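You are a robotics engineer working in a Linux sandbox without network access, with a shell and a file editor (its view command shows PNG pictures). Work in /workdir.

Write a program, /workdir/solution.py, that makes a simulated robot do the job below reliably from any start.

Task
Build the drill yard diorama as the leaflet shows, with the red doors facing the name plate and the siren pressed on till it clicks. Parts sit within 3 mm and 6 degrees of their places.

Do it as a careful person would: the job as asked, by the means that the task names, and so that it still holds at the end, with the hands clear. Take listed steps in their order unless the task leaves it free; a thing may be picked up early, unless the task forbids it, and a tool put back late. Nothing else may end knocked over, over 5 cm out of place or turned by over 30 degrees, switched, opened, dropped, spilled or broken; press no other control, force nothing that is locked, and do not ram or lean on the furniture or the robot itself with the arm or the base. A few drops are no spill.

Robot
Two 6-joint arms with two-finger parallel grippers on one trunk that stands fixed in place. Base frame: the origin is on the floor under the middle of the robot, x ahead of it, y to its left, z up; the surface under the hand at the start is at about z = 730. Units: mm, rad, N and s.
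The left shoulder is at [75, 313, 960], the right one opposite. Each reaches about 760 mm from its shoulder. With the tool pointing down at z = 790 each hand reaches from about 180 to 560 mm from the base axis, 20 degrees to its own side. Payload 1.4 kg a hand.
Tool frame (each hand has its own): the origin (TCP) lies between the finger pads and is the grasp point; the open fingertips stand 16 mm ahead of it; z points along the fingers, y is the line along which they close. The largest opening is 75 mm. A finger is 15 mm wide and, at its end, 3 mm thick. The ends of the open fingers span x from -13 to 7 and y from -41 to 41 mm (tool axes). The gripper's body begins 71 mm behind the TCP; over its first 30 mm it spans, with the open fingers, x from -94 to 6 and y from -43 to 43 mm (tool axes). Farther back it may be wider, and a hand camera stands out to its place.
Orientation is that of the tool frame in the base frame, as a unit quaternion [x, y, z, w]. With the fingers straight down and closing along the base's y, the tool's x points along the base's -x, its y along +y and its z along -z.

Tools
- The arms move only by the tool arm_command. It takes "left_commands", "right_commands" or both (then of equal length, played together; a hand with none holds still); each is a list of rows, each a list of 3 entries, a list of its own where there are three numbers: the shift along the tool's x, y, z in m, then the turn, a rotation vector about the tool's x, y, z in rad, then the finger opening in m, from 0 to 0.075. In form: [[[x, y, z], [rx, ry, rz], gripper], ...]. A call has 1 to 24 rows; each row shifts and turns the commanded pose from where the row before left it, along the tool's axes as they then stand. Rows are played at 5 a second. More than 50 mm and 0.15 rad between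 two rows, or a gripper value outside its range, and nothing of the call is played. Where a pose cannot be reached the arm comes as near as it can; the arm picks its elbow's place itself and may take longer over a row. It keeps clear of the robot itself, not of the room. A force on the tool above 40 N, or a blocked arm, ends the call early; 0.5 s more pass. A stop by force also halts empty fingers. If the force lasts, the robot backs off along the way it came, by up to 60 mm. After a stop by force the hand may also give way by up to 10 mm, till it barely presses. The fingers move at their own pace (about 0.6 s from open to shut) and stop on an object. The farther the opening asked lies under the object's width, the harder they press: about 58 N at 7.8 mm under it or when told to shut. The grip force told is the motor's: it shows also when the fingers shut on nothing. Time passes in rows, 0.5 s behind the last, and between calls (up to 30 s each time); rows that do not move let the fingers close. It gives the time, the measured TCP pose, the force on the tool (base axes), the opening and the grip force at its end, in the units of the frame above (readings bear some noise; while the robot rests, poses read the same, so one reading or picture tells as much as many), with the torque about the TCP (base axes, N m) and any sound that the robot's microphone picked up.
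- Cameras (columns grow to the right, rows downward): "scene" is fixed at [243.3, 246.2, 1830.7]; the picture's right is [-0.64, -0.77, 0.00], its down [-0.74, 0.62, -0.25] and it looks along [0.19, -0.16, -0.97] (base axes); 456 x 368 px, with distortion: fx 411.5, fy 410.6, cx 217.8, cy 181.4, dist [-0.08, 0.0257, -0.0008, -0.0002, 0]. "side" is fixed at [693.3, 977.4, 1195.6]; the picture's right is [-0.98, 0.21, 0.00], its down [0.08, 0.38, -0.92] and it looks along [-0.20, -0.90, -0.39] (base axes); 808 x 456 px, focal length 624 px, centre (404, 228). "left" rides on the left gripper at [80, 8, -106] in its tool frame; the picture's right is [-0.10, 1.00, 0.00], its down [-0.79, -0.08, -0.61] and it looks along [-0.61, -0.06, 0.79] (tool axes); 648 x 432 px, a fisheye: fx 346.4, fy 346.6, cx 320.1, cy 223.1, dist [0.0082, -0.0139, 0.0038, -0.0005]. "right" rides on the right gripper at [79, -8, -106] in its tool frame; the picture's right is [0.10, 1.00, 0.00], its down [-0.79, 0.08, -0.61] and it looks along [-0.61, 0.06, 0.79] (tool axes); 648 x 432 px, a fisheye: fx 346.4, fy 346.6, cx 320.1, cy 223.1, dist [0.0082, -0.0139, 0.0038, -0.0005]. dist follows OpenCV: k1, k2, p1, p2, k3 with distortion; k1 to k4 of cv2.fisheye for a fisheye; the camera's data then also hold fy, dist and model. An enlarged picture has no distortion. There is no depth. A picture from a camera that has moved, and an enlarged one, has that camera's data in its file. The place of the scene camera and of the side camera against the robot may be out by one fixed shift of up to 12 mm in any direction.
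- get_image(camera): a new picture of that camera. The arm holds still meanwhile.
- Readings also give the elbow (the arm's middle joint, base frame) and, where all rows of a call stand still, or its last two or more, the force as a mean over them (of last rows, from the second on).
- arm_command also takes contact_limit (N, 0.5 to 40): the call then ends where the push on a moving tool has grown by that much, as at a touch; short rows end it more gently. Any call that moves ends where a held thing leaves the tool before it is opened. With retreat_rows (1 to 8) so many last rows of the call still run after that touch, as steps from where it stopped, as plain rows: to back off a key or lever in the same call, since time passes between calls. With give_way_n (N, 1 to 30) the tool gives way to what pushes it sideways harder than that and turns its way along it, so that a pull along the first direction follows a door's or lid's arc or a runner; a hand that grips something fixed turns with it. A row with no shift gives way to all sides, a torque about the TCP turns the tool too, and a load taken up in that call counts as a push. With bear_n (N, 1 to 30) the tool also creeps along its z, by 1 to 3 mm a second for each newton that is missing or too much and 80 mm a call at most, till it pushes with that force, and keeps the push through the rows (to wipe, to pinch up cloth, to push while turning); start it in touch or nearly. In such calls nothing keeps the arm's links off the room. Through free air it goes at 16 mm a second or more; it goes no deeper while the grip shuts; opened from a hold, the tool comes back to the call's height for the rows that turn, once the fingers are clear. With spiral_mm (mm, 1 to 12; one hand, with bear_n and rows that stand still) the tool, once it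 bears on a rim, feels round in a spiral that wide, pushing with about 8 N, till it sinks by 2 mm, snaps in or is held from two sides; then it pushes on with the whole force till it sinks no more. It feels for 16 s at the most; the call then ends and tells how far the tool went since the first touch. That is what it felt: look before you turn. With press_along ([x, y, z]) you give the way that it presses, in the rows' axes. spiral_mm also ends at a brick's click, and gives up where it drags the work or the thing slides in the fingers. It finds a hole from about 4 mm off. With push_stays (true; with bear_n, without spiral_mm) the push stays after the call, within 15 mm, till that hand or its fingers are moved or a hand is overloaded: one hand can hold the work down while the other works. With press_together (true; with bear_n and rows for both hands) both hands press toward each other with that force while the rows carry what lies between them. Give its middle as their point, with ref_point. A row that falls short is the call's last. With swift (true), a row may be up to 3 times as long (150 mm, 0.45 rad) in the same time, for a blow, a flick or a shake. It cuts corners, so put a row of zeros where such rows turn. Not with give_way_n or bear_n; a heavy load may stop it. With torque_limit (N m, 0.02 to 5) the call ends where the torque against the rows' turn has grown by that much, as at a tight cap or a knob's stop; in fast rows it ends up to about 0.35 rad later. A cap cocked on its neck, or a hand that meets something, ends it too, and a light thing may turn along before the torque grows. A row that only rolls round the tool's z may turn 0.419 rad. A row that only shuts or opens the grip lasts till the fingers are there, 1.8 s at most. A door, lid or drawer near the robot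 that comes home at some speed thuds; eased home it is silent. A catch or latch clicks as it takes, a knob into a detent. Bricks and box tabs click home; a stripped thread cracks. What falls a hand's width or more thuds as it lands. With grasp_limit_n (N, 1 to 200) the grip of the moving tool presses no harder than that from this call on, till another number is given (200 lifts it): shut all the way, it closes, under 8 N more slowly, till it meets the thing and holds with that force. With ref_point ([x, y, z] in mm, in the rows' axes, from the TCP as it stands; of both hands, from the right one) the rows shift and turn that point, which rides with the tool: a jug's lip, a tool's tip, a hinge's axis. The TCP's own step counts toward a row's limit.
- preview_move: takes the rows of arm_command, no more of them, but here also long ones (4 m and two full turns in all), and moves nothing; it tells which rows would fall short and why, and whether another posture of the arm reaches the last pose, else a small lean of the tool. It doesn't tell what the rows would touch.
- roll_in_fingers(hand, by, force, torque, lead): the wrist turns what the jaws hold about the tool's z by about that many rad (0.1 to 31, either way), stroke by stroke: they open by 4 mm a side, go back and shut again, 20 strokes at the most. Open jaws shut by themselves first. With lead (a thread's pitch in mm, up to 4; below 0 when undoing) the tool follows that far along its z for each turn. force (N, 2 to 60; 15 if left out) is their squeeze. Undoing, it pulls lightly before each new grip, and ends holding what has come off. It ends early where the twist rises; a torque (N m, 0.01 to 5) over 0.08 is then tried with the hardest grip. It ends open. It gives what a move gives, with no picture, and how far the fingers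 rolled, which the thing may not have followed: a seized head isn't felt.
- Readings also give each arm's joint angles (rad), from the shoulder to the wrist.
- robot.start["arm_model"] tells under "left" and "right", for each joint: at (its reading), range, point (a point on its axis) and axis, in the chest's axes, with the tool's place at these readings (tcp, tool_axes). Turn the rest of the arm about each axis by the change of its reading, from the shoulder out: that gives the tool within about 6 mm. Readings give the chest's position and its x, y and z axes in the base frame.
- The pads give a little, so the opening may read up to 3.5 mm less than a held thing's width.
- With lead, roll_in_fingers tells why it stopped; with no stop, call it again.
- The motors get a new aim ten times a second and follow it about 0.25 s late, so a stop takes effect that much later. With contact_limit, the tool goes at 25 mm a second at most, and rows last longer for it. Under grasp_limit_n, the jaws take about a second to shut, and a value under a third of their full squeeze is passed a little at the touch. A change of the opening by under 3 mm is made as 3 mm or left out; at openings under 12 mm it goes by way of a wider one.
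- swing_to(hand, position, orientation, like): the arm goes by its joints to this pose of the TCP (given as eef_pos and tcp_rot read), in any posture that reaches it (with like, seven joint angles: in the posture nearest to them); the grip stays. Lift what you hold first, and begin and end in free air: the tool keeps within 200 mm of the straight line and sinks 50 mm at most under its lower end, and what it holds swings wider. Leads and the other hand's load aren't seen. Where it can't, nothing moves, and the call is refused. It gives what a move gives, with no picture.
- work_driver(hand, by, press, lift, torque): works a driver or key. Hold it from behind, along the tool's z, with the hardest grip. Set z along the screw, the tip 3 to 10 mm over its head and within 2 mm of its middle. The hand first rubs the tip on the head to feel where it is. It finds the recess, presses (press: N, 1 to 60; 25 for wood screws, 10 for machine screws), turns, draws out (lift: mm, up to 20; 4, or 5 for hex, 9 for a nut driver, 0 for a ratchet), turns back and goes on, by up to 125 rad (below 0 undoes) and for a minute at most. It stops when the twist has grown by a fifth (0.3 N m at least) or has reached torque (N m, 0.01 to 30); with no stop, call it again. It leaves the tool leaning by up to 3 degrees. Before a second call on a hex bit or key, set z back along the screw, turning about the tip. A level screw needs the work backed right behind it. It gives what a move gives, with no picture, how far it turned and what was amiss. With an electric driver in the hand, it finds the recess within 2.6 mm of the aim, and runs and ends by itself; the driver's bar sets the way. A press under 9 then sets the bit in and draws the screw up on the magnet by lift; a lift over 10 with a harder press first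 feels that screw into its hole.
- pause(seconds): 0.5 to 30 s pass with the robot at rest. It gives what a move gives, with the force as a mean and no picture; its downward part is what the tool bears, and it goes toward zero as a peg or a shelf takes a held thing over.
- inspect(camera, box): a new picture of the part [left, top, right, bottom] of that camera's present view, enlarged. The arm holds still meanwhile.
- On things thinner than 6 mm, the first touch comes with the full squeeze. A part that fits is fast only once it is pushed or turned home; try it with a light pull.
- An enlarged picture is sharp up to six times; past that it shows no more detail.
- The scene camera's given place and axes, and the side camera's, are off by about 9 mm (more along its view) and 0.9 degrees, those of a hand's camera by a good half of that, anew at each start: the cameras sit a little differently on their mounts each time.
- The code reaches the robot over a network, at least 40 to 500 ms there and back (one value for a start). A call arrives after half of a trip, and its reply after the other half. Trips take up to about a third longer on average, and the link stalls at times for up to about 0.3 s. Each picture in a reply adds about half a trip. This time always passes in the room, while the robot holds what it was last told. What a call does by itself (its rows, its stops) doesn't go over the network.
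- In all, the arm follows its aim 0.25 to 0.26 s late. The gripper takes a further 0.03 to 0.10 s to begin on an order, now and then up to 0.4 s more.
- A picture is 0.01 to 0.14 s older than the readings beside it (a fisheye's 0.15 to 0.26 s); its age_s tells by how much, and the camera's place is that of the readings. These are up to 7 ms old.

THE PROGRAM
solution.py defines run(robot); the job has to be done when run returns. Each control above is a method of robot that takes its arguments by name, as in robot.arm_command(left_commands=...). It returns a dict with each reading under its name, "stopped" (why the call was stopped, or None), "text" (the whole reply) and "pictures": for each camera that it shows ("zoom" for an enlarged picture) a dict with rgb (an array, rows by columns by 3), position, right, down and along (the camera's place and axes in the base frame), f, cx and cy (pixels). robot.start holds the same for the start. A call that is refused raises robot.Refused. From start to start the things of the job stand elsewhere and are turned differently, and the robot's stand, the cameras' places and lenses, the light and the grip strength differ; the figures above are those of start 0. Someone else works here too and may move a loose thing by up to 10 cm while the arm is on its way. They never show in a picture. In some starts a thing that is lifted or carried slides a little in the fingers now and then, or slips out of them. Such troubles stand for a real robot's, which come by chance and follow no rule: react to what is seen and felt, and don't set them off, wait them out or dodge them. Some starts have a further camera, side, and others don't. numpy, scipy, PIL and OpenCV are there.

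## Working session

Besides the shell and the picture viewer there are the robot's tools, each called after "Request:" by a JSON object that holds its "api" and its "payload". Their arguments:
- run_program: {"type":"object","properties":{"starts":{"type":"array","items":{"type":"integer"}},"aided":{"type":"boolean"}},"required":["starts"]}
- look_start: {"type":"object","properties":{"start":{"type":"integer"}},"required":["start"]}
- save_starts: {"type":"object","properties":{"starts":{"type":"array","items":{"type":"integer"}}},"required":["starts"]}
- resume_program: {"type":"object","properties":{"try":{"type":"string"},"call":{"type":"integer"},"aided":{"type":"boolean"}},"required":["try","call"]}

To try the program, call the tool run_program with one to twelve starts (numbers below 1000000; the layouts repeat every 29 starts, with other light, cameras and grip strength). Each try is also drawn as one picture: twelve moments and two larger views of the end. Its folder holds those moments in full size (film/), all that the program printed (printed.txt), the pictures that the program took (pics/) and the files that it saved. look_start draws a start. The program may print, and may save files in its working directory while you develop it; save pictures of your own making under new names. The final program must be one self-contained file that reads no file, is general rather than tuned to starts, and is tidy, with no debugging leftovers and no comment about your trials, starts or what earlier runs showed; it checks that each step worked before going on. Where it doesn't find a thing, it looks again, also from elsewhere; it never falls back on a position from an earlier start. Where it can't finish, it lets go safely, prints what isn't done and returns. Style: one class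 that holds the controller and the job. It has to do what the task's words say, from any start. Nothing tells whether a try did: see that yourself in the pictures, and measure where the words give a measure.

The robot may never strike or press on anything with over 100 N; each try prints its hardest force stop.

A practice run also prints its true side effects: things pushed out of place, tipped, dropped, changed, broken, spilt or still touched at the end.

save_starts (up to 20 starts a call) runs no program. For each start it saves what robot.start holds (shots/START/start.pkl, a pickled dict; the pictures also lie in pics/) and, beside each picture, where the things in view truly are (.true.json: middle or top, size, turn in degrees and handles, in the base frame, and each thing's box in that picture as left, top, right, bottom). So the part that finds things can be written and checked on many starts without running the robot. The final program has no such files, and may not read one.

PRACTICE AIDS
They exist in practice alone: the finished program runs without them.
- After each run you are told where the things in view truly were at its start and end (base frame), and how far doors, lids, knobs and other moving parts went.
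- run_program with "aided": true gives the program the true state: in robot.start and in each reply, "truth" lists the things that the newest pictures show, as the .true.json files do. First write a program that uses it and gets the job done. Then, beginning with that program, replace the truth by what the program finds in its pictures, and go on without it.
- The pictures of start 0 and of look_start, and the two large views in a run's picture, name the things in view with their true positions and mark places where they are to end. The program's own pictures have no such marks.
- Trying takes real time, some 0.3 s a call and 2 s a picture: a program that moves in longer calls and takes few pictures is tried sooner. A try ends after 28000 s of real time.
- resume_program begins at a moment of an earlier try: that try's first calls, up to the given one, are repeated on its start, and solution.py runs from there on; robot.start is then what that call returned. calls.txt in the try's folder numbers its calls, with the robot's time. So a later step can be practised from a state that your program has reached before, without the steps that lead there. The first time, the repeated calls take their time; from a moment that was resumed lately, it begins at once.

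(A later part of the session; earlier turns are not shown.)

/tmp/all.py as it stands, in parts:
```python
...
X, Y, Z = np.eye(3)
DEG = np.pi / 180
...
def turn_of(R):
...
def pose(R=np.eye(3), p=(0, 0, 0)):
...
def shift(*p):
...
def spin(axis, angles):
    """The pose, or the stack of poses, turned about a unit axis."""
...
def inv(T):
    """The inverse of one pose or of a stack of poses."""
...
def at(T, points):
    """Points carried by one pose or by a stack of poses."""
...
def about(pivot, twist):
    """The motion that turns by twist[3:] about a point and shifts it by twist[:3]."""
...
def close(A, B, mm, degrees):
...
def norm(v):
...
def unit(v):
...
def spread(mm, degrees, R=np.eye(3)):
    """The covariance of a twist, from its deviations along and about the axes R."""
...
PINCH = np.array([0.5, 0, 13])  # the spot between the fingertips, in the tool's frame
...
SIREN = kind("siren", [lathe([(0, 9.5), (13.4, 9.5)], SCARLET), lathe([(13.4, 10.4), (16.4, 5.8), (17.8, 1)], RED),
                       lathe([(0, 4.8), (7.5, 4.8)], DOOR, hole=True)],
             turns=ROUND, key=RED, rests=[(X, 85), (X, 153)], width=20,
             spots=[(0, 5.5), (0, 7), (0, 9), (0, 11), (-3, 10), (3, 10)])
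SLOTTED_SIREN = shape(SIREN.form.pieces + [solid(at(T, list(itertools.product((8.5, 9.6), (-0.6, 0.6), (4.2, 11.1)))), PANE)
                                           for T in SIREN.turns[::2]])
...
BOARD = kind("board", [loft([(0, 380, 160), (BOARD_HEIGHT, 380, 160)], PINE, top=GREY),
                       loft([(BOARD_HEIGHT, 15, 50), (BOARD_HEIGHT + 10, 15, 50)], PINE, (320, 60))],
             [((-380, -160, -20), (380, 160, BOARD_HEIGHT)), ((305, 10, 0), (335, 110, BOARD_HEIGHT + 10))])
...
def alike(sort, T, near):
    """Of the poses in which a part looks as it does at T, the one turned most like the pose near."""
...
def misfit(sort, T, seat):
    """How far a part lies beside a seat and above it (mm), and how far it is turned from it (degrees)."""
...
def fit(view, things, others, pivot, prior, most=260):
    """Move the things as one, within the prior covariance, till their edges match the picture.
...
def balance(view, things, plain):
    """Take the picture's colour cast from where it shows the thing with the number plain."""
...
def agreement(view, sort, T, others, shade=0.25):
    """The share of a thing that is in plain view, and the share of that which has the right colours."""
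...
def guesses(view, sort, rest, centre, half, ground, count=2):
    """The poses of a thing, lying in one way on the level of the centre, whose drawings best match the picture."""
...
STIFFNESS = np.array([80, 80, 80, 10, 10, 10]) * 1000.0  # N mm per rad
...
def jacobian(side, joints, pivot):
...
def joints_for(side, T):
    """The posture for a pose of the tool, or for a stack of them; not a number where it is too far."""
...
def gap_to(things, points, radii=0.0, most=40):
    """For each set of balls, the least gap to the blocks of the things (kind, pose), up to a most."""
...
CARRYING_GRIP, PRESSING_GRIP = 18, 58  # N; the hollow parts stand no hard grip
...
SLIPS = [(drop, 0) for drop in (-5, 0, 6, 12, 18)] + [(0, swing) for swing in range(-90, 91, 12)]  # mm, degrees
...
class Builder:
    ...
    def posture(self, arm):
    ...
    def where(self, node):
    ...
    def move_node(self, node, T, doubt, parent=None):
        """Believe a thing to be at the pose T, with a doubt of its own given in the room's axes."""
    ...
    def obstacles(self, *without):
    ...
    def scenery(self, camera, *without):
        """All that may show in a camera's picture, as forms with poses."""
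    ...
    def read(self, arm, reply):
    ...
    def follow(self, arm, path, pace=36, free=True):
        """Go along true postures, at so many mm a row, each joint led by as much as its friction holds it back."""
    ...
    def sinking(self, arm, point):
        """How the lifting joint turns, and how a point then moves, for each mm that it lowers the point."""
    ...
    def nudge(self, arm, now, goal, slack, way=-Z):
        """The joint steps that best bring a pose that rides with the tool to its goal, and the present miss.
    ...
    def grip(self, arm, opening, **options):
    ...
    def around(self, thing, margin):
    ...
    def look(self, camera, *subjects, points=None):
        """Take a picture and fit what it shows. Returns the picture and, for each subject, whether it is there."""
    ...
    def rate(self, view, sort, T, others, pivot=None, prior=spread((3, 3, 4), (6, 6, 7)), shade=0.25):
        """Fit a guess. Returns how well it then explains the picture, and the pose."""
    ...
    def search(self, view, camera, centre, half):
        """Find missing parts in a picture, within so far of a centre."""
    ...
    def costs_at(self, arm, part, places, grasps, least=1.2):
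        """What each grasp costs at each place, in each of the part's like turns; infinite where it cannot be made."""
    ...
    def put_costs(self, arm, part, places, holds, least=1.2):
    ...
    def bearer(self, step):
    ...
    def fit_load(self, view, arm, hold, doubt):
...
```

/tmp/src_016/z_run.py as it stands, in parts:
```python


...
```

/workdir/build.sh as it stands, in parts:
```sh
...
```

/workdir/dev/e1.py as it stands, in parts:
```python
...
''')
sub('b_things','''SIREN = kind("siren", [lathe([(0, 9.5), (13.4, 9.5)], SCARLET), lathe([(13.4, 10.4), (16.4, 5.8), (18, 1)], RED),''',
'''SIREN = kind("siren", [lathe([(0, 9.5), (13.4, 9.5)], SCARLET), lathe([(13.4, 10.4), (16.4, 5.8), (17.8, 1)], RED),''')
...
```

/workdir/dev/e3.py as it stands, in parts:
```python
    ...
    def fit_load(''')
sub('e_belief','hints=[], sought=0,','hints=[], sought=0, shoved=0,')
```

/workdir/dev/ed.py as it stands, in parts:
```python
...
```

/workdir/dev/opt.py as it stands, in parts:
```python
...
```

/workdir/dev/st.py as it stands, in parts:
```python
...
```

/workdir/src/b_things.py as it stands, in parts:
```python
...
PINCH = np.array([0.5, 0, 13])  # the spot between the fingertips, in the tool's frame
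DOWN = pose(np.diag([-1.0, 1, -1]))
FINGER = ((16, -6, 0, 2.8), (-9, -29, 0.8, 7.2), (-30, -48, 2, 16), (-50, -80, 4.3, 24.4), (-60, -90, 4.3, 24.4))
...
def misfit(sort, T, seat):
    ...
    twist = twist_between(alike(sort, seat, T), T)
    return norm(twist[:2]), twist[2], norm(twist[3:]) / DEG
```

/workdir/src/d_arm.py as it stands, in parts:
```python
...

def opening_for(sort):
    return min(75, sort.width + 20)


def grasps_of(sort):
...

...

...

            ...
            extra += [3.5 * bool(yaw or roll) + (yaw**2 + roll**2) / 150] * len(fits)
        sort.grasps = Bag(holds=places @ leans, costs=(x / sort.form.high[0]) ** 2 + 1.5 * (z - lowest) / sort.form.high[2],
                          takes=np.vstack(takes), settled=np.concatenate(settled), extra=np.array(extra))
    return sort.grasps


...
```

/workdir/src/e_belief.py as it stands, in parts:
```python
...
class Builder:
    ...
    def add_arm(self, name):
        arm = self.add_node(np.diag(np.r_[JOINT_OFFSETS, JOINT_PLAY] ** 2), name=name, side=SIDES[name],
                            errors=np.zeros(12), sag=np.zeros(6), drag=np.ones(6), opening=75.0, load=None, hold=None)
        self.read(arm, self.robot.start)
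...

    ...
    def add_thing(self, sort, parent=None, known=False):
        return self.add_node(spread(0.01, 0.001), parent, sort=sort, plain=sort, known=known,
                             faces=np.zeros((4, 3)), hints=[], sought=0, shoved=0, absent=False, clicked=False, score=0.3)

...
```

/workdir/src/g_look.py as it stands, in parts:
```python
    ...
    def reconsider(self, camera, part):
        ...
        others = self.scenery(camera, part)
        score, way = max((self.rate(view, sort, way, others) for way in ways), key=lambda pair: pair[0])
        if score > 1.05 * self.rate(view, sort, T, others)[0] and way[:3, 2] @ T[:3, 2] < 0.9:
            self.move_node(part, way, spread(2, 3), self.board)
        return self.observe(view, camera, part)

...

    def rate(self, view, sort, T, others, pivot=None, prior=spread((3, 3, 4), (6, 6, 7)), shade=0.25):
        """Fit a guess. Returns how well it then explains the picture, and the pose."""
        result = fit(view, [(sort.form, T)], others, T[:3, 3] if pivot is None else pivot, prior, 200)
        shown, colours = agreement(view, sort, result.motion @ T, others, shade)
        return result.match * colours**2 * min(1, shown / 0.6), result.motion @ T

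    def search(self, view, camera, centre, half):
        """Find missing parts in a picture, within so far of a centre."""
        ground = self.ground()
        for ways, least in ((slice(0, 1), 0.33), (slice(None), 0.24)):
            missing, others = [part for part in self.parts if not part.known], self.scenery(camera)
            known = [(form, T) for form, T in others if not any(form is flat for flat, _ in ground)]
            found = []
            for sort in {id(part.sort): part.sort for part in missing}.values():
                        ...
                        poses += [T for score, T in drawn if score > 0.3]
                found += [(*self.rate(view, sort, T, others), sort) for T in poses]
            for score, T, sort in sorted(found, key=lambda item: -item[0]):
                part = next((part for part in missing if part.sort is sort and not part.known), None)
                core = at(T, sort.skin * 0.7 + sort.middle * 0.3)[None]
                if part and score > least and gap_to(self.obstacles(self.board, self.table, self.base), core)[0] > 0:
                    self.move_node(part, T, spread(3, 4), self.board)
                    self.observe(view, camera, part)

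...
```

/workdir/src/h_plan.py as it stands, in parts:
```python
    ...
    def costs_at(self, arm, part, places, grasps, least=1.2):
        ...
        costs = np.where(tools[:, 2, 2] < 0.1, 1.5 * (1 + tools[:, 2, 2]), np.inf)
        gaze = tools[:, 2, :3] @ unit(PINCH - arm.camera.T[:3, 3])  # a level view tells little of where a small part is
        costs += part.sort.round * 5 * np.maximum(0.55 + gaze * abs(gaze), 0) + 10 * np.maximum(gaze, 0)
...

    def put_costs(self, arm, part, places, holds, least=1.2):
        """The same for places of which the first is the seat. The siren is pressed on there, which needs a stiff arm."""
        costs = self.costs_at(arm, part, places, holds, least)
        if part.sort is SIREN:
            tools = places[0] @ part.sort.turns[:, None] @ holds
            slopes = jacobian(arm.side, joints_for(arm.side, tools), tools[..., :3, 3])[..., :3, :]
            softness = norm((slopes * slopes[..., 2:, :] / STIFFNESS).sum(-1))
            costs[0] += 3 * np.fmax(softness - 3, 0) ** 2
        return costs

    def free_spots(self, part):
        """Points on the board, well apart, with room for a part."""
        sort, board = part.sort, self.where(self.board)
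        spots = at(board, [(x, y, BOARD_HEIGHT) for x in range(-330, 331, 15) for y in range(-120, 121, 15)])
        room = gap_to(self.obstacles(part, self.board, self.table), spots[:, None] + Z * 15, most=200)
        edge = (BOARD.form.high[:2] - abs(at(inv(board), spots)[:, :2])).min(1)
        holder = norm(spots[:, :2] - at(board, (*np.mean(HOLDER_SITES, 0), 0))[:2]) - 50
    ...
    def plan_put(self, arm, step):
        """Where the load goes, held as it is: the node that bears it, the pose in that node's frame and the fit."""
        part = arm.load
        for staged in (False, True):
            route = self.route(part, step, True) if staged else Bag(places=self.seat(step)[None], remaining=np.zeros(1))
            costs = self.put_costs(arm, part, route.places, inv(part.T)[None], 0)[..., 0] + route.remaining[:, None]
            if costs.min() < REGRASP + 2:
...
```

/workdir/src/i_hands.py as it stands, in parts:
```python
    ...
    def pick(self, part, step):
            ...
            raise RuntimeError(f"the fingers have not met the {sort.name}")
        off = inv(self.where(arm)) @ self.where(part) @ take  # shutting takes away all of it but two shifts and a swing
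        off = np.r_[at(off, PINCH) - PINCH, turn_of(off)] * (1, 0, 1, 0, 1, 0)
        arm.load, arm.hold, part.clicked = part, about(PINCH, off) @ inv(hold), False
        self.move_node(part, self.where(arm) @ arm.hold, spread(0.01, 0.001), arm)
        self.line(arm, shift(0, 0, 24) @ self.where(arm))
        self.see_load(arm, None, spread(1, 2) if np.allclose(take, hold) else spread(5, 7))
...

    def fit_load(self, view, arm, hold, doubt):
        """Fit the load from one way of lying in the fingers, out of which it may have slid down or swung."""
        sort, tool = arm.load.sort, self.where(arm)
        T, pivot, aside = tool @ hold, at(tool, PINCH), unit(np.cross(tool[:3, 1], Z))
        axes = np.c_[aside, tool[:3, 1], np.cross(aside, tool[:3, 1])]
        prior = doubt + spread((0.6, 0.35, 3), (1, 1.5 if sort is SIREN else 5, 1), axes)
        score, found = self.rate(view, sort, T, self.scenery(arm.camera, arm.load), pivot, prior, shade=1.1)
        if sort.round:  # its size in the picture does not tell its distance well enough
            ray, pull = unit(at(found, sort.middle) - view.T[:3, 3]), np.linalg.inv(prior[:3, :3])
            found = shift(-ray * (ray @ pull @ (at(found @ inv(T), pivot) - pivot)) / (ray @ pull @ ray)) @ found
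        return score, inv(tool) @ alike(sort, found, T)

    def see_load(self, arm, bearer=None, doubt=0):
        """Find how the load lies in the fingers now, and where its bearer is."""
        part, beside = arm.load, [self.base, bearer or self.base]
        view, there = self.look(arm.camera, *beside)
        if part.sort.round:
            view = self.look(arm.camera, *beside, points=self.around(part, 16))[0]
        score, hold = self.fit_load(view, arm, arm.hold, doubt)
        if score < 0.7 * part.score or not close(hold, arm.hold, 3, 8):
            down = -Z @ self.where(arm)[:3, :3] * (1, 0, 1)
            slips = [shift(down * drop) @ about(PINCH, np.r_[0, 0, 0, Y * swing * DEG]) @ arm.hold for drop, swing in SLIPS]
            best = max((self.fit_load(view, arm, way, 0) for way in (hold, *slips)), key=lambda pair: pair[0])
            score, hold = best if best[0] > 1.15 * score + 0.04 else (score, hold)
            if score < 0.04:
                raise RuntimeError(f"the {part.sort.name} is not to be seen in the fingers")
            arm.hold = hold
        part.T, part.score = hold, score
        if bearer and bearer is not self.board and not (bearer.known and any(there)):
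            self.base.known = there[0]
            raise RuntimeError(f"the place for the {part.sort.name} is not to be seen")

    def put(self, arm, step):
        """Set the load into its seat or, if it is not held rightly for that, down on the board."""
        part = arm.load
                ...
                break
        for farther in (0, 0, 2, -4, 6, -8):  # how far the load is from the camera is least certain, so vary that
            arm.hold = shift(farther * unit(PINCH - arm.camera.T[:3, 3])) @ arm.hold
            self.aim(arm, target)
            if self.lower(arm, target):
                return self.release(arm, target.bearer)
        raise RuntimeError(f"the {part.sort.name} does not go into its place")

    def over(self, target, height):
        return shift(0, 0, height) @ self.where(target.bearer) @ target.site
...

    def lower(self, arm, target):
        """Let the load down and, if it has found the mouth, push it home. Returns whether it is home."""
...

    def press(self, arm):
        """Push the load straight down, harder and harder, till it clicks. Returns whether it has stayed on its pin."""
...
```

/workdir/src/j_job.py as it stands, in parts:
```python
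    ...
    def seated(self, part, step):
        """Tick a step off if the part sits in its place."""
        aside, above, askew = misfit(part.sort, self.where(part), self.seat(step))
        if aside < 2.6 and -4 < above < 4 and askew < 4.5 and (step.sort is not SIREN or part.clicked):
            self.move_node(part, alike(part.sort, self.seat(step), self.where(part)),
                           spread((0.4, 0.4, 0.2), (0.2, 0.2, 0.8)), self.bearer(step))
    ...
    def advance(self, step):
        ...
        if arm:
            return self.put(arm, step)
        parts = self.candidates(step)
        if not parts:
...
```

```bash
cd /workdir/dev && cat > e2.py <<'E'
from ed import *
cut('g_look','    def rate(self','    def search(self','''    def rate(self, view, sort, T, others, pivot=None, prior=spread((3, 3, 4), (6, 6, 7)), shade=0.25):
        """Fit a guess. Returns the pose, how well it explains the picture, and its merit against rival guesses."""
        form, starts, pivot = sort.form, [T], T[:3, 3] if pivot is None else pivot
        if sort is SIREN and view.f[0] > 4 * norm(pivot - view.T[:3, 3]):
            form, starts = SLOTTED_SIREN, T @ spin(Z, np.array([-10, 0, 10]) * DEG)
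            prior = prior + spread(0, (0, 0, 5), T[:3, :3])
        result, T = max(((fit(view, [(form, T)], others, pivot, prior, 200), T) for T in starts),
                        key=lambda pair: pair[0].support)
        shown, colours = agreement(view, sort, result.motion @ T, others, shade)
        score = result.match * colours**2 * min(1, shown / 0.6)
        return Bag(sort=sort, T=result.motion @ T, score=score, merit=np.sqrt(score * result.support) * colours)

''')
sub('g_look','''        score, way = max((self.rate(view, sort, way, others) for way in ways), key=lambda pair: pair[0])
        if score > 1.05 * self.rate(view, sort, T, others)[0] and way[:3, 2] @ T[:3, 2] < 0.9:
            self.move_node(part, way, spread(2, 3), self.board)
''','''        best = max((self.rate(view, sort, way, others) for way in ways), key=lambda guess: guess.merit)
        if best.merit > 1.05 * self.rate(view, sort, T, others).merit and best.T[:3, 2] @ T[:3, 2] < 0.9:
            self.move_node(part, best.T, spread(2, 3), self.board)
''')
sub('g_look','''                found += [(*self.rate(view, sort, T, others), sort) for T in poses]
            for score, T, sort in sorted(found, key=lambda item: -item[0]):
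                part = next((part for part in missing if part.sort is sort and not part.known), None)
                core = at(T, sort.skin * 0.7 + sort.middle * 0.3)[None]
                if part and score > least and gap_to(self.obstacles(self.board, self.table, self.base), core)[0] > 0:
                    self.move_node(part, T, spread(3, 4), self.board)
''','''                found += [self.rate(view, sort, T, others) for T in poses]
            for guess in sorted(found, key=lambda guess: -guess.score):
                part = next((part for part in missing if part.sort is guess.sort and not part.known), None)
                core = at(guess.T, guess.sort.skin * 0.7 + guess.sort.middle * 0.3)[None]
                if part and guess.score > least and gap_to(self.obstacles(self.board, self.table, self.base), core)[0] > 0:
                    self.move_node(part, guess.T, spread(3, 4), self.board)
''')
cut('i_hands','    def fit_load(self','    def put(self','''    def fit_load(self, view, arm, hold, doubt):
        """Fit the load from one way of lying in the fingers, out of which it may have slid down or swung."""
        sort, tool = arm.load.sort, self.where(arm)
        T, pivot, aside = tool @ hold, at(tool, PINCH), unit(np.cross(tool[:3, 1], Z))
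        axes = np.c_[aside, tool[:3, 1], np.cross(aside, tool[:3, 1])]
        prior = doubt + spread((0.6, 0.35, 3), (1, 2 if sort.round else 5, 1), axes)
        found = self.rate(view, sort, T, self.scenery(arm.camera, arm.load), pivot, prior, shade=1.1)
        if sort.round:  # its size in the picture does not tell its distance well enough
            ray, pull = unit(at(found.T, sort.middle) - view.T[:3, 3]), np.linalg.inv(prior[:3, :3])
            found.T = shift(-ray * (ray @ pull @ (at(found.T @ inv(T), pivot) - pivot)) / (ray @ pull @ ray)) @ found.T
        found.T = inv(tool) @ alike(sort, found.T, T)
        return found

    def see_load(self, arm, bearer=None, doubt=0):
        """Find how the load lies in the fingers now, and where its bearer is."""
        part, beside = arm.load, [self.base, bearer or self.base]
        view, there = self.look(arm.camera, *beside)
        if part.sort.round:
            view = self.look(arm.camera, *beside, points=self.around(part, 16))[0]
        found = self.fit_load(view, arm, arm.hold, doubt)
        if found.score < 0.7 * part.score or not close(found.T, arm.hold, 3, 8):
            down = -Z @ self.where(arm)[:3, :3] * (1, 0, 1)
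            slips = [shift(down * drop) @ about(PINCH, np.r_[0, 0, 0, Y * swing * DEG]) @ arm.hold for drop, swing in SLIPS]
            best = max((self.fit_load(view, arm, way, 0) for way in (found.T, *slips)), key=lambda guess: guess.merit)
            found = best if best.merit > 1.4 * found.merit else found
            if found.score < 0.04:
                raise RuntimeError(f"the {part.sort.name} is not to be seen in the fingers")
            arm.hold = pinched(found.T @ inv(arm.hold)) @ arm.hold
        part.T, part.score = found.T, found.score
        if bearer and bearer is not self.board and not (bearer.known and any(there)):
            self.base.known = there[0]
            raise RuntimeError(f"the place for the {part.sort.name} is not to be seen")

''')
sub('d_arm','''def opening_for(sort):''','''def pinched(motion):
    """Of a part's motion in the tool's frame, what shut fingers allow: two shifts and a swing."""
    return about(PINCH, np.r_[at(motion, PINCH) - PINCH, turn_of(motion)] * (1, 0, 1, 0, 1, 0))


def opening_for(sort):''')
sub('i_hands','''        off = inv(self.where(arm)) @ self.where(part) @ take  # shutting takes away all of it but two shifts and a swing
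        off = np.r_[at(off, PINCH) - PINCH, turn_of(off)] * (1, 0, 1, 0, 1, 0)
        arm.load, arm.hold, part.clicked = part, about(PINCH, off) @ inv(hold), False
        self.move_node(part, self.where(arm) @ arm.hold, spread(0.01, 0.001), arm)
''','''        pinned = sort is SIREN and sits(sort, self.where(part), self.seat(step))
        arm.load, arm.hold = part, pinched(inv(self.where(arm)) @ self.where(part) @ take) @ inv(hold)
        self.move_node(part, self.where(arm) @ arm.hold, spread(0.01, 0.001), arm)
        if pinned:  # lifting it could take the deck along
            self.press(arm)
            return self.release(arm, self.bearer(step))
        part.clicked, part.presses = False, 0
''')
sub('b_things','''    return norm(twist[:2]), twist[2], norm(twist[3:]) / DEG
''','''    return norm(twist[:2]), twist[2], norm(twist[3:]) / DEG


def sits(sort, T, seat):
    """Whether a part is in a seat. Less is known of a round part's tilt, and the siren may stand loosely on its pin."""
    aside, above, askew = misfit(sort, T, seat)
    if sort is SIREN:
        return aside < 4 and -5 < above < 6 and askew < 20
    return aside < 2.6 and abs(above) < 4 and askew < (8 if sort.round else 4.5)
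''')
sub('j_job','''        aside, above, askew = misfit(part.sort, self.where(part), self.seat(step))
        if aside < 2.6 and -4 < above < 4 and askew < 4.5 and (step.sort is not SIREN or part.clicked):
''','''        if sits(part.sort, self.where(part), self.seat(step)) and (part.sort is not SIREN or part.clicked or part.presses > 2):
''')
sub('j_job','''            return self.put(arm, step)
''','''            return self.put(arm, step) if arm.load.sort is step.sort else self.set_down(arm)
''')
sub('e_belief','shoved=0, absent=False','shoved=0, presses=0, absent=False')
sub('i_hands','''        part = arm.load
        self.grip(arm, 0, grasp_limit_n=PRESSING_GRIP)
''','''        part = arm.load
        part.presses += 1
        self.grip(arm, 0, grasp_limit_n=PRESSING_GRIP)
''')
cut('i_hands','        for farther in (0, 0, 2','    def over(self','''        farther = itertools.cycle((0, 2, -4, 6, -8, 4))  # the load's distance from the camera is least certain, so vary that
        for _ in range(7):
            self.aim(arm, target)
            if self.lower(arm, target):
                if self.push_home(arm, target):
                    return self.release(arm, target.bearer)
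                arm.hold = shift(next(farther) * unit(PINCH - arm.camera.T[:3, 3])) @ arm.hold
        raise RuntimeError(f"the {part.sort.name} does not go into its place")

''')
cut('i_hands','    def lower(self','    def press(self','''    def sighted(self, arm, target):
        """Look at the load over its seat. Returns its pose; of a round part, at the distance that suits the seat best."""
        self.see_load(arm, target.bearer)
        T, seat = self.where(arm.load), self.over(target, 0)
        ray = unit(T[:3, 3] - self.where(arm.camera)[:3, 3])
        level = ray[:2] @ ray[:2] + 1e-6
        return shift(ray * np.clip(ray[:2] @ (seat - T)[:2, 3] / level, -4 * level, 4 * level) * arm.load.sort.round) @ T

    def lower(self, arm, target):
        """Let the load down and push it home. Returns whether it is home, and whether it seemed to meet the mouth."""
        part = arm.load
        drop = self.where(part)[2, 3] - self.over(target, target.depth)[2, 3] + 4
        self.follow(arm, self.posture(arm) + drop * self.sinking(arm, self.where(part)[:3, 3])[0], pace=4, free=False)
        for left, most in ((2, 2), (1, 3.2), (0, 2 + target.depth / 3)):
            self.see_load(arm, target.bearer)
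            T, seat = self.where(part), self.over(target, 0)
            ray = unit(T[:3, 3] - self.where(arm.camera)[:3, 3])  # a round part's distance is not known exactly
            level = ray[:2] @ ray[:2] + 1e-6
            T = shift(ray * np.clip(ray[:2] @ (seat - T)[:2, 3] / level, -4 * level, 4 * level) * part.sort.round) @ T
            aside, above, askew = misfit(part.sort, T, seat)
            if part.sort is SIREN and target.depth:
                if aside < target.play + 0.8 and -2 < above < target.depth - 2.8:
                    return self.press(arm), True
            elif aside < target.play + 0.6 and above < most and askew < 5:
                part.T = inv(self.where(arm)) @ T
                return True, True
            if aside > target.play + 0.3 or not left:
                return False, left < 2
            goal = alike(part.sort, self.over(target, -2.5), self.where(part))
            turns, _ = self.nudge(arm, self.where(part), goal, (0.8, 0.8, 1.2, 1.5))
            self.follow(arm, self.posture(arm) + turns, pace=4, free=False)

''')
cut('i_hands','    def sighted(self','    def lower(self','')
sub('i_hands','''            if self.lower(arm, target):
                if self.push_home(arm, target):
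                    return self.release(arm, target.bearer)
                arm.hold''','''            home, met = self.lower(arm, target)
            if home:
                return self.release(arm, target.bearer)
            if met:
                arm.hold''')
cut('h_plan','    def put_costs(self','    def free_spots','''    def put_costs(self, arm, part, places, holds, least=1.2):
        """The same for places of which the first is the seat.

        A nearly straight arm cannot be steered finely enough for that, and pressing the siren on needs a stiff one.
        """
        costs = self.costs_at(arm, part, places, holds, least)
        tools = places[0] @ part.sort.turns[:, None] @ holds
        postures = joints_for(arm.side, tools)
        costs[0] += 25 * np.fmax(0.95 - postures[..., 2], 0) ** 2
        if part.sort is SIREN:
            slopes = jacobian(arm.side, postures, tools[..., :3, 3])[..., :3, :]
            softness = norm((slopes * slopes[..., 2:, :] / STIFFNESS).sum(-1))
            costs[0] += 3 * np.fmax(softness - 3, 0) ** 2
        return costs

''')
E
python3 e2.py; cat plantest.py
```

```text
exec(open('/workdir/dev/lib.py').read())
class Fake:
    def __init__(s,k): s.start=tru.start(k)
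def setup(k):
    b=Builder(Fake(k)); W=world(tru.truth(k)); z=spread(1,1)
    B=W[-1][1]; b.move_node(b.board,B,z); b.table.known=True
    b.move_node(b.base,[T for s,T in W if s is BASE][0],z,b.board)
    b.move_node(b.leaflet,B@LEAFLET_SITE,z,b.board)
    have=[(s,T) for s,T in W if s.width]
    if sum(s is POST for s,T in have)<2: have=[(s,T) for s,T in have if s is not POST]+[(POST,B@shift(*x,9)) for x in HOLDER_SITES]
    for p,st in zip(b.parts,b.steps):
        i=next((i for i,(s,T) in enumerate(have) if s is st.sort),None)
        if i is None: print('  no truth',st.sort.name); continue
        p.sort,T=have.pop(i); b.move_node(p,T,z,b.board)
    for a in b.arms: a.joints=np.array(PARKED[a.name],float)
    return b
def chain(b,p,st):
    msg=''
    for n in range(7):
        try:
            if not p.known: raise RuntimeError('?')
            plan=b.plan_pick(p,st,[]); T=b.where(p)
            if not plan:
                t0=time.time(); arm,tools,push=b.plan_shove(p,st); tw=twist_between(T,push.place)
                msg+=' <%s %dmm tilt%d z%d: %d,%d,%dd %ds>'%(arm.name[0],push.length,np.arccos(-tools[1][2,2])/DEG,at(tools[1],(0,0,15))[2],*tw[:2],tw[5]/DEG,time.time()-t0); b.move_node(p,push.place,spread(1,1),b.board); continue
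            arm,take,hold=plan
            c1=b.costs_at(arm,p,T[None],take[None])[0,0,0]
            p.parent=arm; p.T=inv(hold); arm.load=p
            t=b.plan_put(arm,st); U=b.over(t,0)
            c2=b.costs_at(arm,p,U[None],hold[None])[0,0,0]
            msg+=' %s%s%.0f,%.0f'%(arm.name[0].upper(),'*'*(not np.allclose(take,hold)),c1,c2)+('(%d,%d)'%(np.arccos(-(T@take)[2,2])/DEG,np.arccos(-(U@hold)[2,2])/DEG) if abs(T[2,2])<.5 else '')
            arm.load=None; b.move_node(p,U,spread(1,1),t.bearer)
            if misfit(p.sort,U,b.seat(st))[0]<1: return msg
        except RuntimeError as e: msg+=' '+str(e)[:14]; break
    b.move_node(p,b.seat(st),spread(1,1),b.bearer(st)); p.sort=st.sort
    for a in b.arms: a.load=None
    return msg+' FAIL'
if __name__=='__main__':
  drop=sys.argv[1]=='drop'
  for k in map(int,sys.argv[1+drop:]):
    b=setup(k); msg=''; t0=time.time(); rng=np.random.default_rng(k)
    for p,st in zip(b.parts,b.steps):
        msg+=' |'+st.sort.name.split()[-1][:4]
        if drop and p.known:
            a,c=b.where(p)[:3,3],b.seat(st)[:3,3]
            for _ in range(200):
                i=rng.integers(len(p.sort.rests)); r=p.sort.rests[i]; q=b.level_at(a+(c-a)*rng.random()+rng.normal(size=3)*40)
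                T=shift(q)@spin(Z,rng.random()*6.3)@shift(-at(r,p.sort.middle)*(1,1,0))@r
                if gap_to(b.obstacles(p),at(T,p.sort.corners)[None]+Z*1.5)[0]>0.5: break
            b.move_node(p,T,spread(1,1),b.board); msg+='[%d %d,%d,%d]'%(i,*q)
        m=chain(b,p,st)
        msg=msg+m if not drop or 'FAIL' in m or '<' in m else msg[:msg.rindex('[')]+'%d:%d'%(i,m.count(',')) if p.known else msg
        st.part=p
    print(k,msg,'%.0fs'%(time.time()-t0),flush=True)
```

```bash
cd /workdir/dev && cat > t34.py <<'E'
"""in-hand alternatives: false and true merit ratios"""
exec(open('t31.py').read().split('if __name__')[0])
class B(Builder):
    def __init__(s): pass
    def where(s,n): return s.tool
    def scenery(s,*a): return s.others
b=B()
def alts(v,arm,found,hold):
    down=-Z@b.tool[:3,:3]*(1,0,1)
    slips=[shift(down*drop)@about(PINCH,np.r_[0,0,0,Y*sw*DEG])@hold for drop,sw in SLIPS]
    return [b.fit_load(v,arm,w,0) for w in (found.T,*slips)]
for run in sys.argv[2:]:
  for key,name in [(k,n) for k,n in (('water','water butt'),('siren','siren'),('lantern','lantern post'),('pump','pump house'),('window','window storey')) if k in sys.argv[1]]:
    ns=loads(run,key,3)
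    if not ns: continue
    for v,T,o,tool,_,n in grab(run,ns,name)[:9]:
        k=KINDS[name]; b.tool,b.others=tool,o; arm=Bag(load=Bag(sort=k),camera=None); hold=inv(tool)@T
        balance(v,o,[i for i,(f,_) in enumerate(o) if f is BOARD.form][0])
        f=b.fit_load(v,arm,hold,0); A=alts(v,arm,f,hold)
        off=lambda g:(norm(at(g.T,k.middle)-at(hold,k.middle)),np.arccos(min(1,g.T[:3,2]@hold[:3,2]))/DEG)
        bad=[g for g in A if off(g)[0]>2.5 or off(g)[1]>6]; w=max(bad,key=lambda g:g.merit)
        line='%s %s %d s%.2f m%.1f moved %.1f %.0f | false %.2f (%.1f %.0f)'%(run[-7:],key[:3],n,f.score,f.merit,*off(f),w.merit/(f.merit+1e-9),*off(w))
        for P in (about(PINCH,np.r_[0,0,0,Y*25*DEG]),shift(Z@tool[:3,:3]*(1,0,1)*8)):
            g=b.fit_load(v,arm,P@hold,0); h=max(alts(v,arm,g,P@hold),key=lambda g:g.merit)
            line+=' | s%.2f (%.1f %.0f) x%.1f (%.1f %.0f)'%(g.score/(f.score+1e-9),*off(g),min(99,h.merit/(g.merit+1e-9)),*off(h))
        print(line,flush=True)
E
(python3 t34.py water 019_start3 019_start0 018_start8 > /tmp/a.txt &) ; python3 t34.py siren 019_start4 019_start9 018_start12; sleep 5; cat /tmp/a.txt
```

```text
_start4 sir 236 s0.18 m5.2 moved 0.4 2 | false 1.62 (6.6 99) | s1.07 (0.2 6) x1.5 (1.5 75) | s1.08 (0.3 1) x1.2 (5.3 100)
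_start4 sir 240 s0.12 m3.3 moved 0.2 1 | false 1.88 (1.1 72) | s0.91 (0.9 20) x2.2 (1.1 72) | s1.04 (0.2 0) x1.6 (7.9 59)
_start4 sir 243 s0.11 m3.0 moved 0.4 5 | false 1.98 (1.0 74) | s1.02 (0.2 6) x2.0 (1.0 74) | s1.01 (0.5 2) x2.1 (9.9 75)
_start4 sir 414 s0.15 m5.1 moved 0.7 2 | false 0.85 (1.8 10) | s0.50 (1.4 21) x2.4 (0.7 1) | s0.97 (0.7 2) x1.0 (0.4 1)
_start4 sir 417 s0.20 m6.8 moved 1.3 3 | false 1.09 (6.2 2) | s0.60 (2.2 22) x2.0 (0.9 5) | s0.99 (6.5 3) x1.0 (6.5 3)
_start4 sir 420 s0.20 m7.0 moved 1.1 4 | false 1.10 (6.3 3) | s0.69 (0.5 20) x1.7 (1.3 5) | s1.04 (2.9 3) x1.0 (4.0 5)
_start4 sir 445 s0.13 m4.0 moved 1.9 1 | false 1.08 (12.7 1) | s0.53 (3.3 22) x2.1 (2.2 11) | s0.94 (8.7 1) x1.2 (9.6 1)
_start4 sir 449 s0.20 m6.2 moved 0.3 2 | false 1.05 (2.2 15) | s0.42 (1.1 29) x2.5 (0.3 1) | s0.99 (0.7 2) x1.0 (0.2 2)
_start4 sir 452 s0.19 m5.8 moved 0.3 2 | false 1.24 (2.1 16) | s0.45 (1.2 29) x2.3 (0.3 1) | s1.01 (0.6 2) x1.0 (0.2 2)
_start9 sir 241 s0.23 m6.5 moved 0.2 0 | false 0.68 (4.0 1) | s0.49 (3.6 15) x2.1 (1.8 1) | s1.04 (1.8 0) x1.0 (1.8 1)
_start9 sir 245 s0.12 m3.1 moved 0.2 1 | false 0.90 (18.6 9) | s0.41 (4.1 27) x2.9 (0.3 0) | s1.02 (1.8 1) x1.0 (1.6 0)
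_start9 sir 248 s0.12 m3.3 moved 0.2 1 | false 0.88 (20.0 10) | s0.37 (4.1 26) x3.3 (0.2 1) | s1.01 (1.8 1) x1.0 (1.6 0)
start12 sir 196 s0.13 m3.7 moved 0.1 6 | false 1.03 (0.1 7) | s0.94 (0.5 17) x1.1 (0.2 9) | s1.04 (0.7 6) x1.0 (0.9 7)
start12 sir 199 s0.30 m8.7 moved 0.3 5 | false 1.01 (0.2 6) | s0.93 (0.3 12) x1.1 (0.2 8) | s1.02 (0.6 6) x1.0 (0.6 6)
start12 sir 202 s0.31 m9.0 moved 0.3 5 | false 0.99 (0.2 7) | s0.92 (0.2 9) x1.1 (0.3 6) | s0.99 (0.4 5) x1.0 (0.4 6)
_start3 wat 36 s0.31 m11.4 moved 0.0 0 | false 0.97 (4.9 0) | s0.44 (1.7 8) x2.5 (0.3 0) | s1.02 (3.2 0) x1.0 (3.2 0)
_start3 wat 40 s0.26 m7.5 moved 1.2 4 | false 1.16 (3.9 15) | s0.36 (3.0 14) x2.9 (3.9 16) | s0.68 (2.9 1) x1.5 (8.9 15)
_start3 wat 43 s0.29 m8.0 moved 1.0 3 | false 1.08 (2.9 12) | s0.40 (3.9 18) x2.3 (2.9 12) | s0.99 (6.2 3) x1.0 (8.7 12)
_start3 wat 98 s0.39 m12.5 moved 0.2 1 | false 0.74 (3.3 14) | s0.18 (5.3 25) x7.2 (0.1 0) | s1.07 (0.3 0) x1.0 (0.3 0)
_start3 wat 102 s0.33 m10.7 moved 0.6 2 | false 1.01 (4.3 2) | s0.25 (3.8 19) x4.2 (0.7 2) | s1.02 (4.8 2) x1.1 (4.7 1)
_start3 wat 105 s0.28 m10.0 moved 0.1 0 | false 1.04 (9.0 0) | s0.30 (3.5 16) x3.7 (0.2 0) | s0.99 (5.9 0) x1.0 (7.6 0)
_start3 wat 165 s0.31 m12.0 moved 0.3 0 | false 1.00 (4.1 0) | s0.28 (2.0 17) x5.1 (0.3 0) | s1.00 (6.4 0) x1.0 (10.1 0)
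_start3 wat 169 s0.32 m12.3 moved 0.0 0 | false 0.27 (6.3 77) | s0.35 (2.5 11) x3.7 (0.1 0) | s1.00 (1.6 0) x1.0 (1.6 0)
_start3 wat 172 s0.33 m12.7 moved 0.0 0 | false 0.31 (3.7 65) | s0.26 (3.2 14) x6.0 (0.1 0) | s1.03 (1.7 0) x1.0 (1.7 0)
_start0 wat 34 s0.27 m8.6 moved 0.0 0 | false 1.02 (2.9 0) | s0.45 (2.1 11) x2.3 (1.4 5) | s1.00 (3.6 0) x1.1 (5.9 0)
_start0 wat 38 s0.23 m7.1 moved 0.0 0 | false 1.12 (5.7 17) | s0.49 (3.0 13) x2.4 (5.5 17) | s1.07 (3.3 0) x1.0 (3.3 0)
_start0 wat 41 s0.22 m6.9 moved 0.1 0 | false 1.14 (5.6 19) | s0.39 (1.9 11) x3.3 (4.3 16) | s1.01 (3.5 0) x1.0 (3.3 0)
_start8 wat 35 s0.25 m10.0 moved 1.1 1 | false 0.49 (3.1 26) | s0.60 (3.1 26) x2.0 (1.1 1) | s1.01 (1.4 1) x1.0 (1.0 1)
_start8 wat 38 s0.28 m11.1 moved 1.3 1 | false 0.39 (2.9 26) | s0.48 (2.9 25) x2.5 (1.3 1) | s0.99 (1.6 1) x1.0 (1.6 1)
_start8 wat 41 s0.27 m10.6 moved 1.2 1 | false 0.42 (12.7 52) | s0.50 (2.9 24) x2.4 (1.3 1) | s0.99 (1.6 1) x1.0 (1.5 1)
_start8 wat 60 s0.36 m13.9 moved 1.2 7 | false 1.03 (5.2 7) | s0.42 (2.2 22) x3.0 (1.1 10) | s0.97 (7.5 7) x1.1 (2.7 7)
_start8 wat 63 s0.26 m10.4 moved 0.7 7 | false 1.01 (0.1 7) | s0.98 (1.2 11) x1.0 (0.7 7) | s1.02 (0.2 7) x1.0 (0.2 7)
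_start8 wat 66 s0.25 m10.0 moved 0.7 7 | false 1.03 (0.2 7) | s0.75 (3.6 21) x1.4 (0.4 9) | s1.02 (0.3 7) x1.0 (0.3 7)
```

```bash
cd /workdir/dev && python3 inhand.py 018_start12 siren 196 202 | cut -c1-120; cat > e3.py <<'E'
from ed import *
sub('d_arm','''        sort.grasps = Bag(holds=places @ leans, costs=(x / sort.form.high[0]) ** 2 + 1.5 * (z - lowest) / sort.form.high[2],
                          takes=np.vstack(takes), settled=np.concatenate(settled), extra=np.array(extra))
''','''        costs = (x / sort.form.high[0]) ** 2 + 1.5 * (z - lowest) / sort.form.high[2]
        costs += sort.round * 30 * np.maximum(abs((places @ leans)[:, 2, :3] @ GAZE) - 0.92, 0)  # seen end on, it hides its tilt
        sort.grasps = Bag(holds=places @ leans, costs=costs,
                          takes=np.vstack(takes), settled=np.concatenate(settled), extra=np.array(extra))
''')
sub('b_things','''DOWN = pose(''','''GAZE = unit(PINCH - (80, 0, -106))  # the way from the hand's camera to that spot
DOWN = pose(''')
sub('h_plan','gaze = tools[:, 2, :3] @ unit(PINCH - arm.camera.T[:3, 3])  #','gaze = tools[:, 2, :3] @ GAZE  #')
sub('i_hands','next(farther) * unit(PINCH - arm.camera.T[:3, 3])','next(farther) * GAZE')
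sub('../dev/plantest',"+('(%d,%d)'","+('e%.1f'%joints_for(arm.side,U@hold)[2] if joints_for(arm.side,U@hold)[2]<.8 else '')+('(%d,%d)'")
E
python3 e3.py; (python3 plantest.py $(seq 0 14) > /tmp/a.txt &) ; python3 plantest.py $(seq 15 28) > /tmp/b.txt; sleep 45; cat /tmp/a.txt /tmp/b.txt | cut -c1-260
```

```text
196 w 20 [-0.3  0.3 13.3] axis [-0.28  0.   -0.96] tilt 6 | true [ 0.1  0.6 13.7] 0
198 w 20 [-0.3  0.3 13.3] axis [-0.28  0.   -0.96] tilt 0 | true [ 0.2 -1.3 11.7] 6
199 w 20 [-0.3  0.4 13.5] axis [-0.29  0.02 -0.96] tilt 2 | true [ 0.2 -1.3 12. ] 6
201 w 20 [-0.3  0.4 13.5] axis [-0.29  0.02 -0.96] tilt 0 | true [ 1.2  0.  12.6] 5
202 w 20 [-0.3  0.3 13.5] axis [-0.29  0.02 -0.96] tilt 0 | true [ 1.1  0.  12.6] 5
0  |butt R0,1 |hous <l 65mm tilt48 z766: 7,42,-38d 2s> L*1,1 L0,0 |roof L0,1 |stor L0,0 |stor L0,0 |stor L0,1 |deck L1,1 |sire L2,2 |post R3,3 |post R0,0 20s
1  |butt R4,1(37,52) |hous L*0,0 |roof L1,1 |stor L0,0 |stor L0,0 |stor L0,0 |deck L1,0 |sire L0,1 |post R1,1e0.8 |post R0,0 3s
2  |butt R0,0 |hous R0,0 |roof L1,1 |stor L0,0 |stor L0,0 |stor L0,0 |deck L1,0 |sire L0,1 |post R1,1e0.8 |post R0,0 3s
3  |butt R0,1 |hous <r 65mm tilt48 z783: 10,-41,38d 2s> R*1,1 |roof L*2,1 |stor L0,0 |stor L0,0 |stor L0,0 |deck L1,1 |sire L2,2 |post R3,3 |post R0,0 9s
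4  |butt R0,0 |hous R0,0 L0,0 |roof L1,1 |stor L0,0 |stor L0,0 |stor L*0,0 |deck L1,1 |sire L0,0(4,4) L1,4(40,45) |post R3,3 |post R0,0 43s
5  |butt R0,0 |hous L*0,0 |roof R1,1 |stor L0,0 |stor L0,0 |stor L0,0 |deck L1,1 |sire L2,3 |post R0,0 |post R0,0 5s
6  |butt R0,0 |hous L*0,0 |roof L1,1 |stor L1,0 |stor L0,0 |stor L0,0 |deck L1,1 |sire L1,1 |post R3,3 |post R0,0 2s
7  |butt R0,0 |hous R0,0 |roof R1,1 |stor L0,0 |stor L0,0 |stor L0,0 |deck L1,1 |sire L2,2e0.8 |post R3,3 |post R0,0 15s
15  |butt R0,0 |hous R0,0 |roof R1,1 |stor L0,0 |stor L0,0 |stor L0,0 |deck L1,1 |sire L1,1 |post R0,0 |post R0,0 4s
16  |butt R0,0 |hous L0,0 |roof L1,1 |stor L0,0 |stor L0,0 |stor L0,0 |deck L1,0 |sire L1,1 |post R1,1e0.8 |post R0,0 3s
17  |butt R0,0 |hous R*1,1 |roof R1,1 |stor L0,0 |stor L0,0 |stor L0,0 |deck L0,1 |sire L1,1 |post R3,3 |post R0,0 3s
18  |butt R0,0 |hous R0,0 |roof L1,1 |stor L0,0 |stor L0,0 |stor L0,0 |deck L1,0 |sire L0,1 |post R1,1e0.8 |post R0,0 3s
19  |butt R0,0 |hous R0,0 |roof R1,1 |stor L0,0 |stor L0,0 |stor L0,0 |deck L1,1 |sire L0,1 |post R0,1 |post R0,0 3s
20  |butt R0,0 |hous R*1,1 L0,0 |roof R0,1 |stor L0,0 |stor L0,0 |stor L0,0 |deck L1,1 |sire L1,2 |post R0,0 |post R0,0 19s
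21  |butt R0,0 |hous R*0,0 |roof L1,1 |stor L0,0 |stor L0,0 |stor R*1,1 |deck L1,1 |sire L2,1 |post R3,3 |post R0,0 3s
22  |butt R0,0 |hous R0,0 |roof R1,1 |stor L0,0 |stor R0,0 |stor L0,0 |deck L1,1 |sire L1,1 |post R0,0 |post R0,0 3s
23  |butt R0,0 |hous R0,0 |roof L1,1 |stor L0,0 |stor L0,0 |stor L0,0 |deck L1,1 |sire L0,1 |post R0,1 |post R0,0 3s
24  |butt R0,0 |hous R0,0 |roof L1,0 |stor L0,0 |stor L0,0 |stor L0,0 |deck L1,1 |sire L0,1 |post R0,1 |post R0,0 3s
25  |butt R0,0 |hous R0,0 |roof L2,1 |stor L0,0 |stor L0,0 |stor L0,0 |deck L1,1 |sire L1,1 |post R3,3 |post R0,0 2s
26  |butt R0,0 |hous R2,1 |roof L1,1 |stor L0,0 |stor L0,0 |stor L0,0 |deck L1,1 |sire L1,1 |post R3,3 |post R0,0 2s
27  |butt R0,0 |hous R1,0 |roof L1,1 |stor L0,0 |stor L0,0 |stor L0,0 |deck L1,0 |sire L0,1 |post R1,1e0.8 |post R0,0 3s
28  |butt R0,0 |hous L*2,1 |roof L1,1 |stor L0,0 |stor L0,0 |stor L0,0 |deck L1,1 |sire L1,1 |post R3,3 |post R0,0 5s
```

```bash
cd /workdir/dev && tail -7 /tmp/a.txt | cut -c1-200; cat > e4.py <<'E'
from ed import *
sub('j_job','''            return self.put(arm, step) if arm.load.sort is step.sort else self.set_down(arm)
''','''            arm.attempts += 1
            return self.put(arm, step) if arm.load.sort is step.sort and arm.attempts < 4 else self.set_down(arm)
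''')
sub('i_hands','part.clicked, part.presses = False, 0','part.clicked, part.presses, arm.attempts = False, 0, 0')
sub('e_belief','opening=75.0, load=None, hold=None)','opening=75.0, load=None, hold=None,\n                            attempts=0)')
E
python3 e4.py; cd ..; echo 'sim=1100; real=5400; most=8; upto=99' > dev/opt.py; ./build.sh dev/tail_dev.py; python3 -c "import solution"
```

```text
2  |butt R0,0 |hous R0,0 |roof L1,1 |stor L0,0 |stor L0,0 |stor L0,0 |deck L1,0 |sire L0,1 |post R1,1e0.8 |post R0,0 3s
3  |butt R0,1 |hous <r 65mm tilt48 z783: 10,-41,38d 2s> R*1,1 |roof L*2,1 |stor L0,0 |stor L0,0 |stor L0,0 |deck L1,1 |sire L2,2 |post R3,3 |post R0,0 9s
4  |butt R0,0 |hous R0,0 L0,0 |roof L1,1 |stor L0,0 |stor L0,0 |stor L*0,0 |deck L1,1 |sire L0,0(4,4) L1,4(40,45) |post R3,3 |post R0,0 43s
5  |butt R0,0 |hous L*0,0 |roof R1,1 |stor L0,0 |stor L0,0 |stor L0,0 |deck L1,1 |sire L2,3 |post R0,0 |post R0,0 5s
6  |butt R0,0 |hous L*0,0 |roof L1,1 |stor L1,0 |stor L0,0 |stor L0,0 |deck L1,1 |sire L1,1 |post R3,3 |post R0,0 2s
7  |butt R0,0 |hous R0,0 |roof R1,1 |stor L0,0 |stor L0,0 |stor L0,0 |deck L1,1 |sire L2,2e0.8 |post R3,3 |post R0,0 15s
8  |butt R0,0(0,0) R0,3(37,52) |hous R*0,0 |roof R1,1 |stor L0,0 |stor L0,0 |stor L0,0 |deck L1,1 |sire L1,2 |post R0,0 |post R0,0 9s
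1941 solution.py
```

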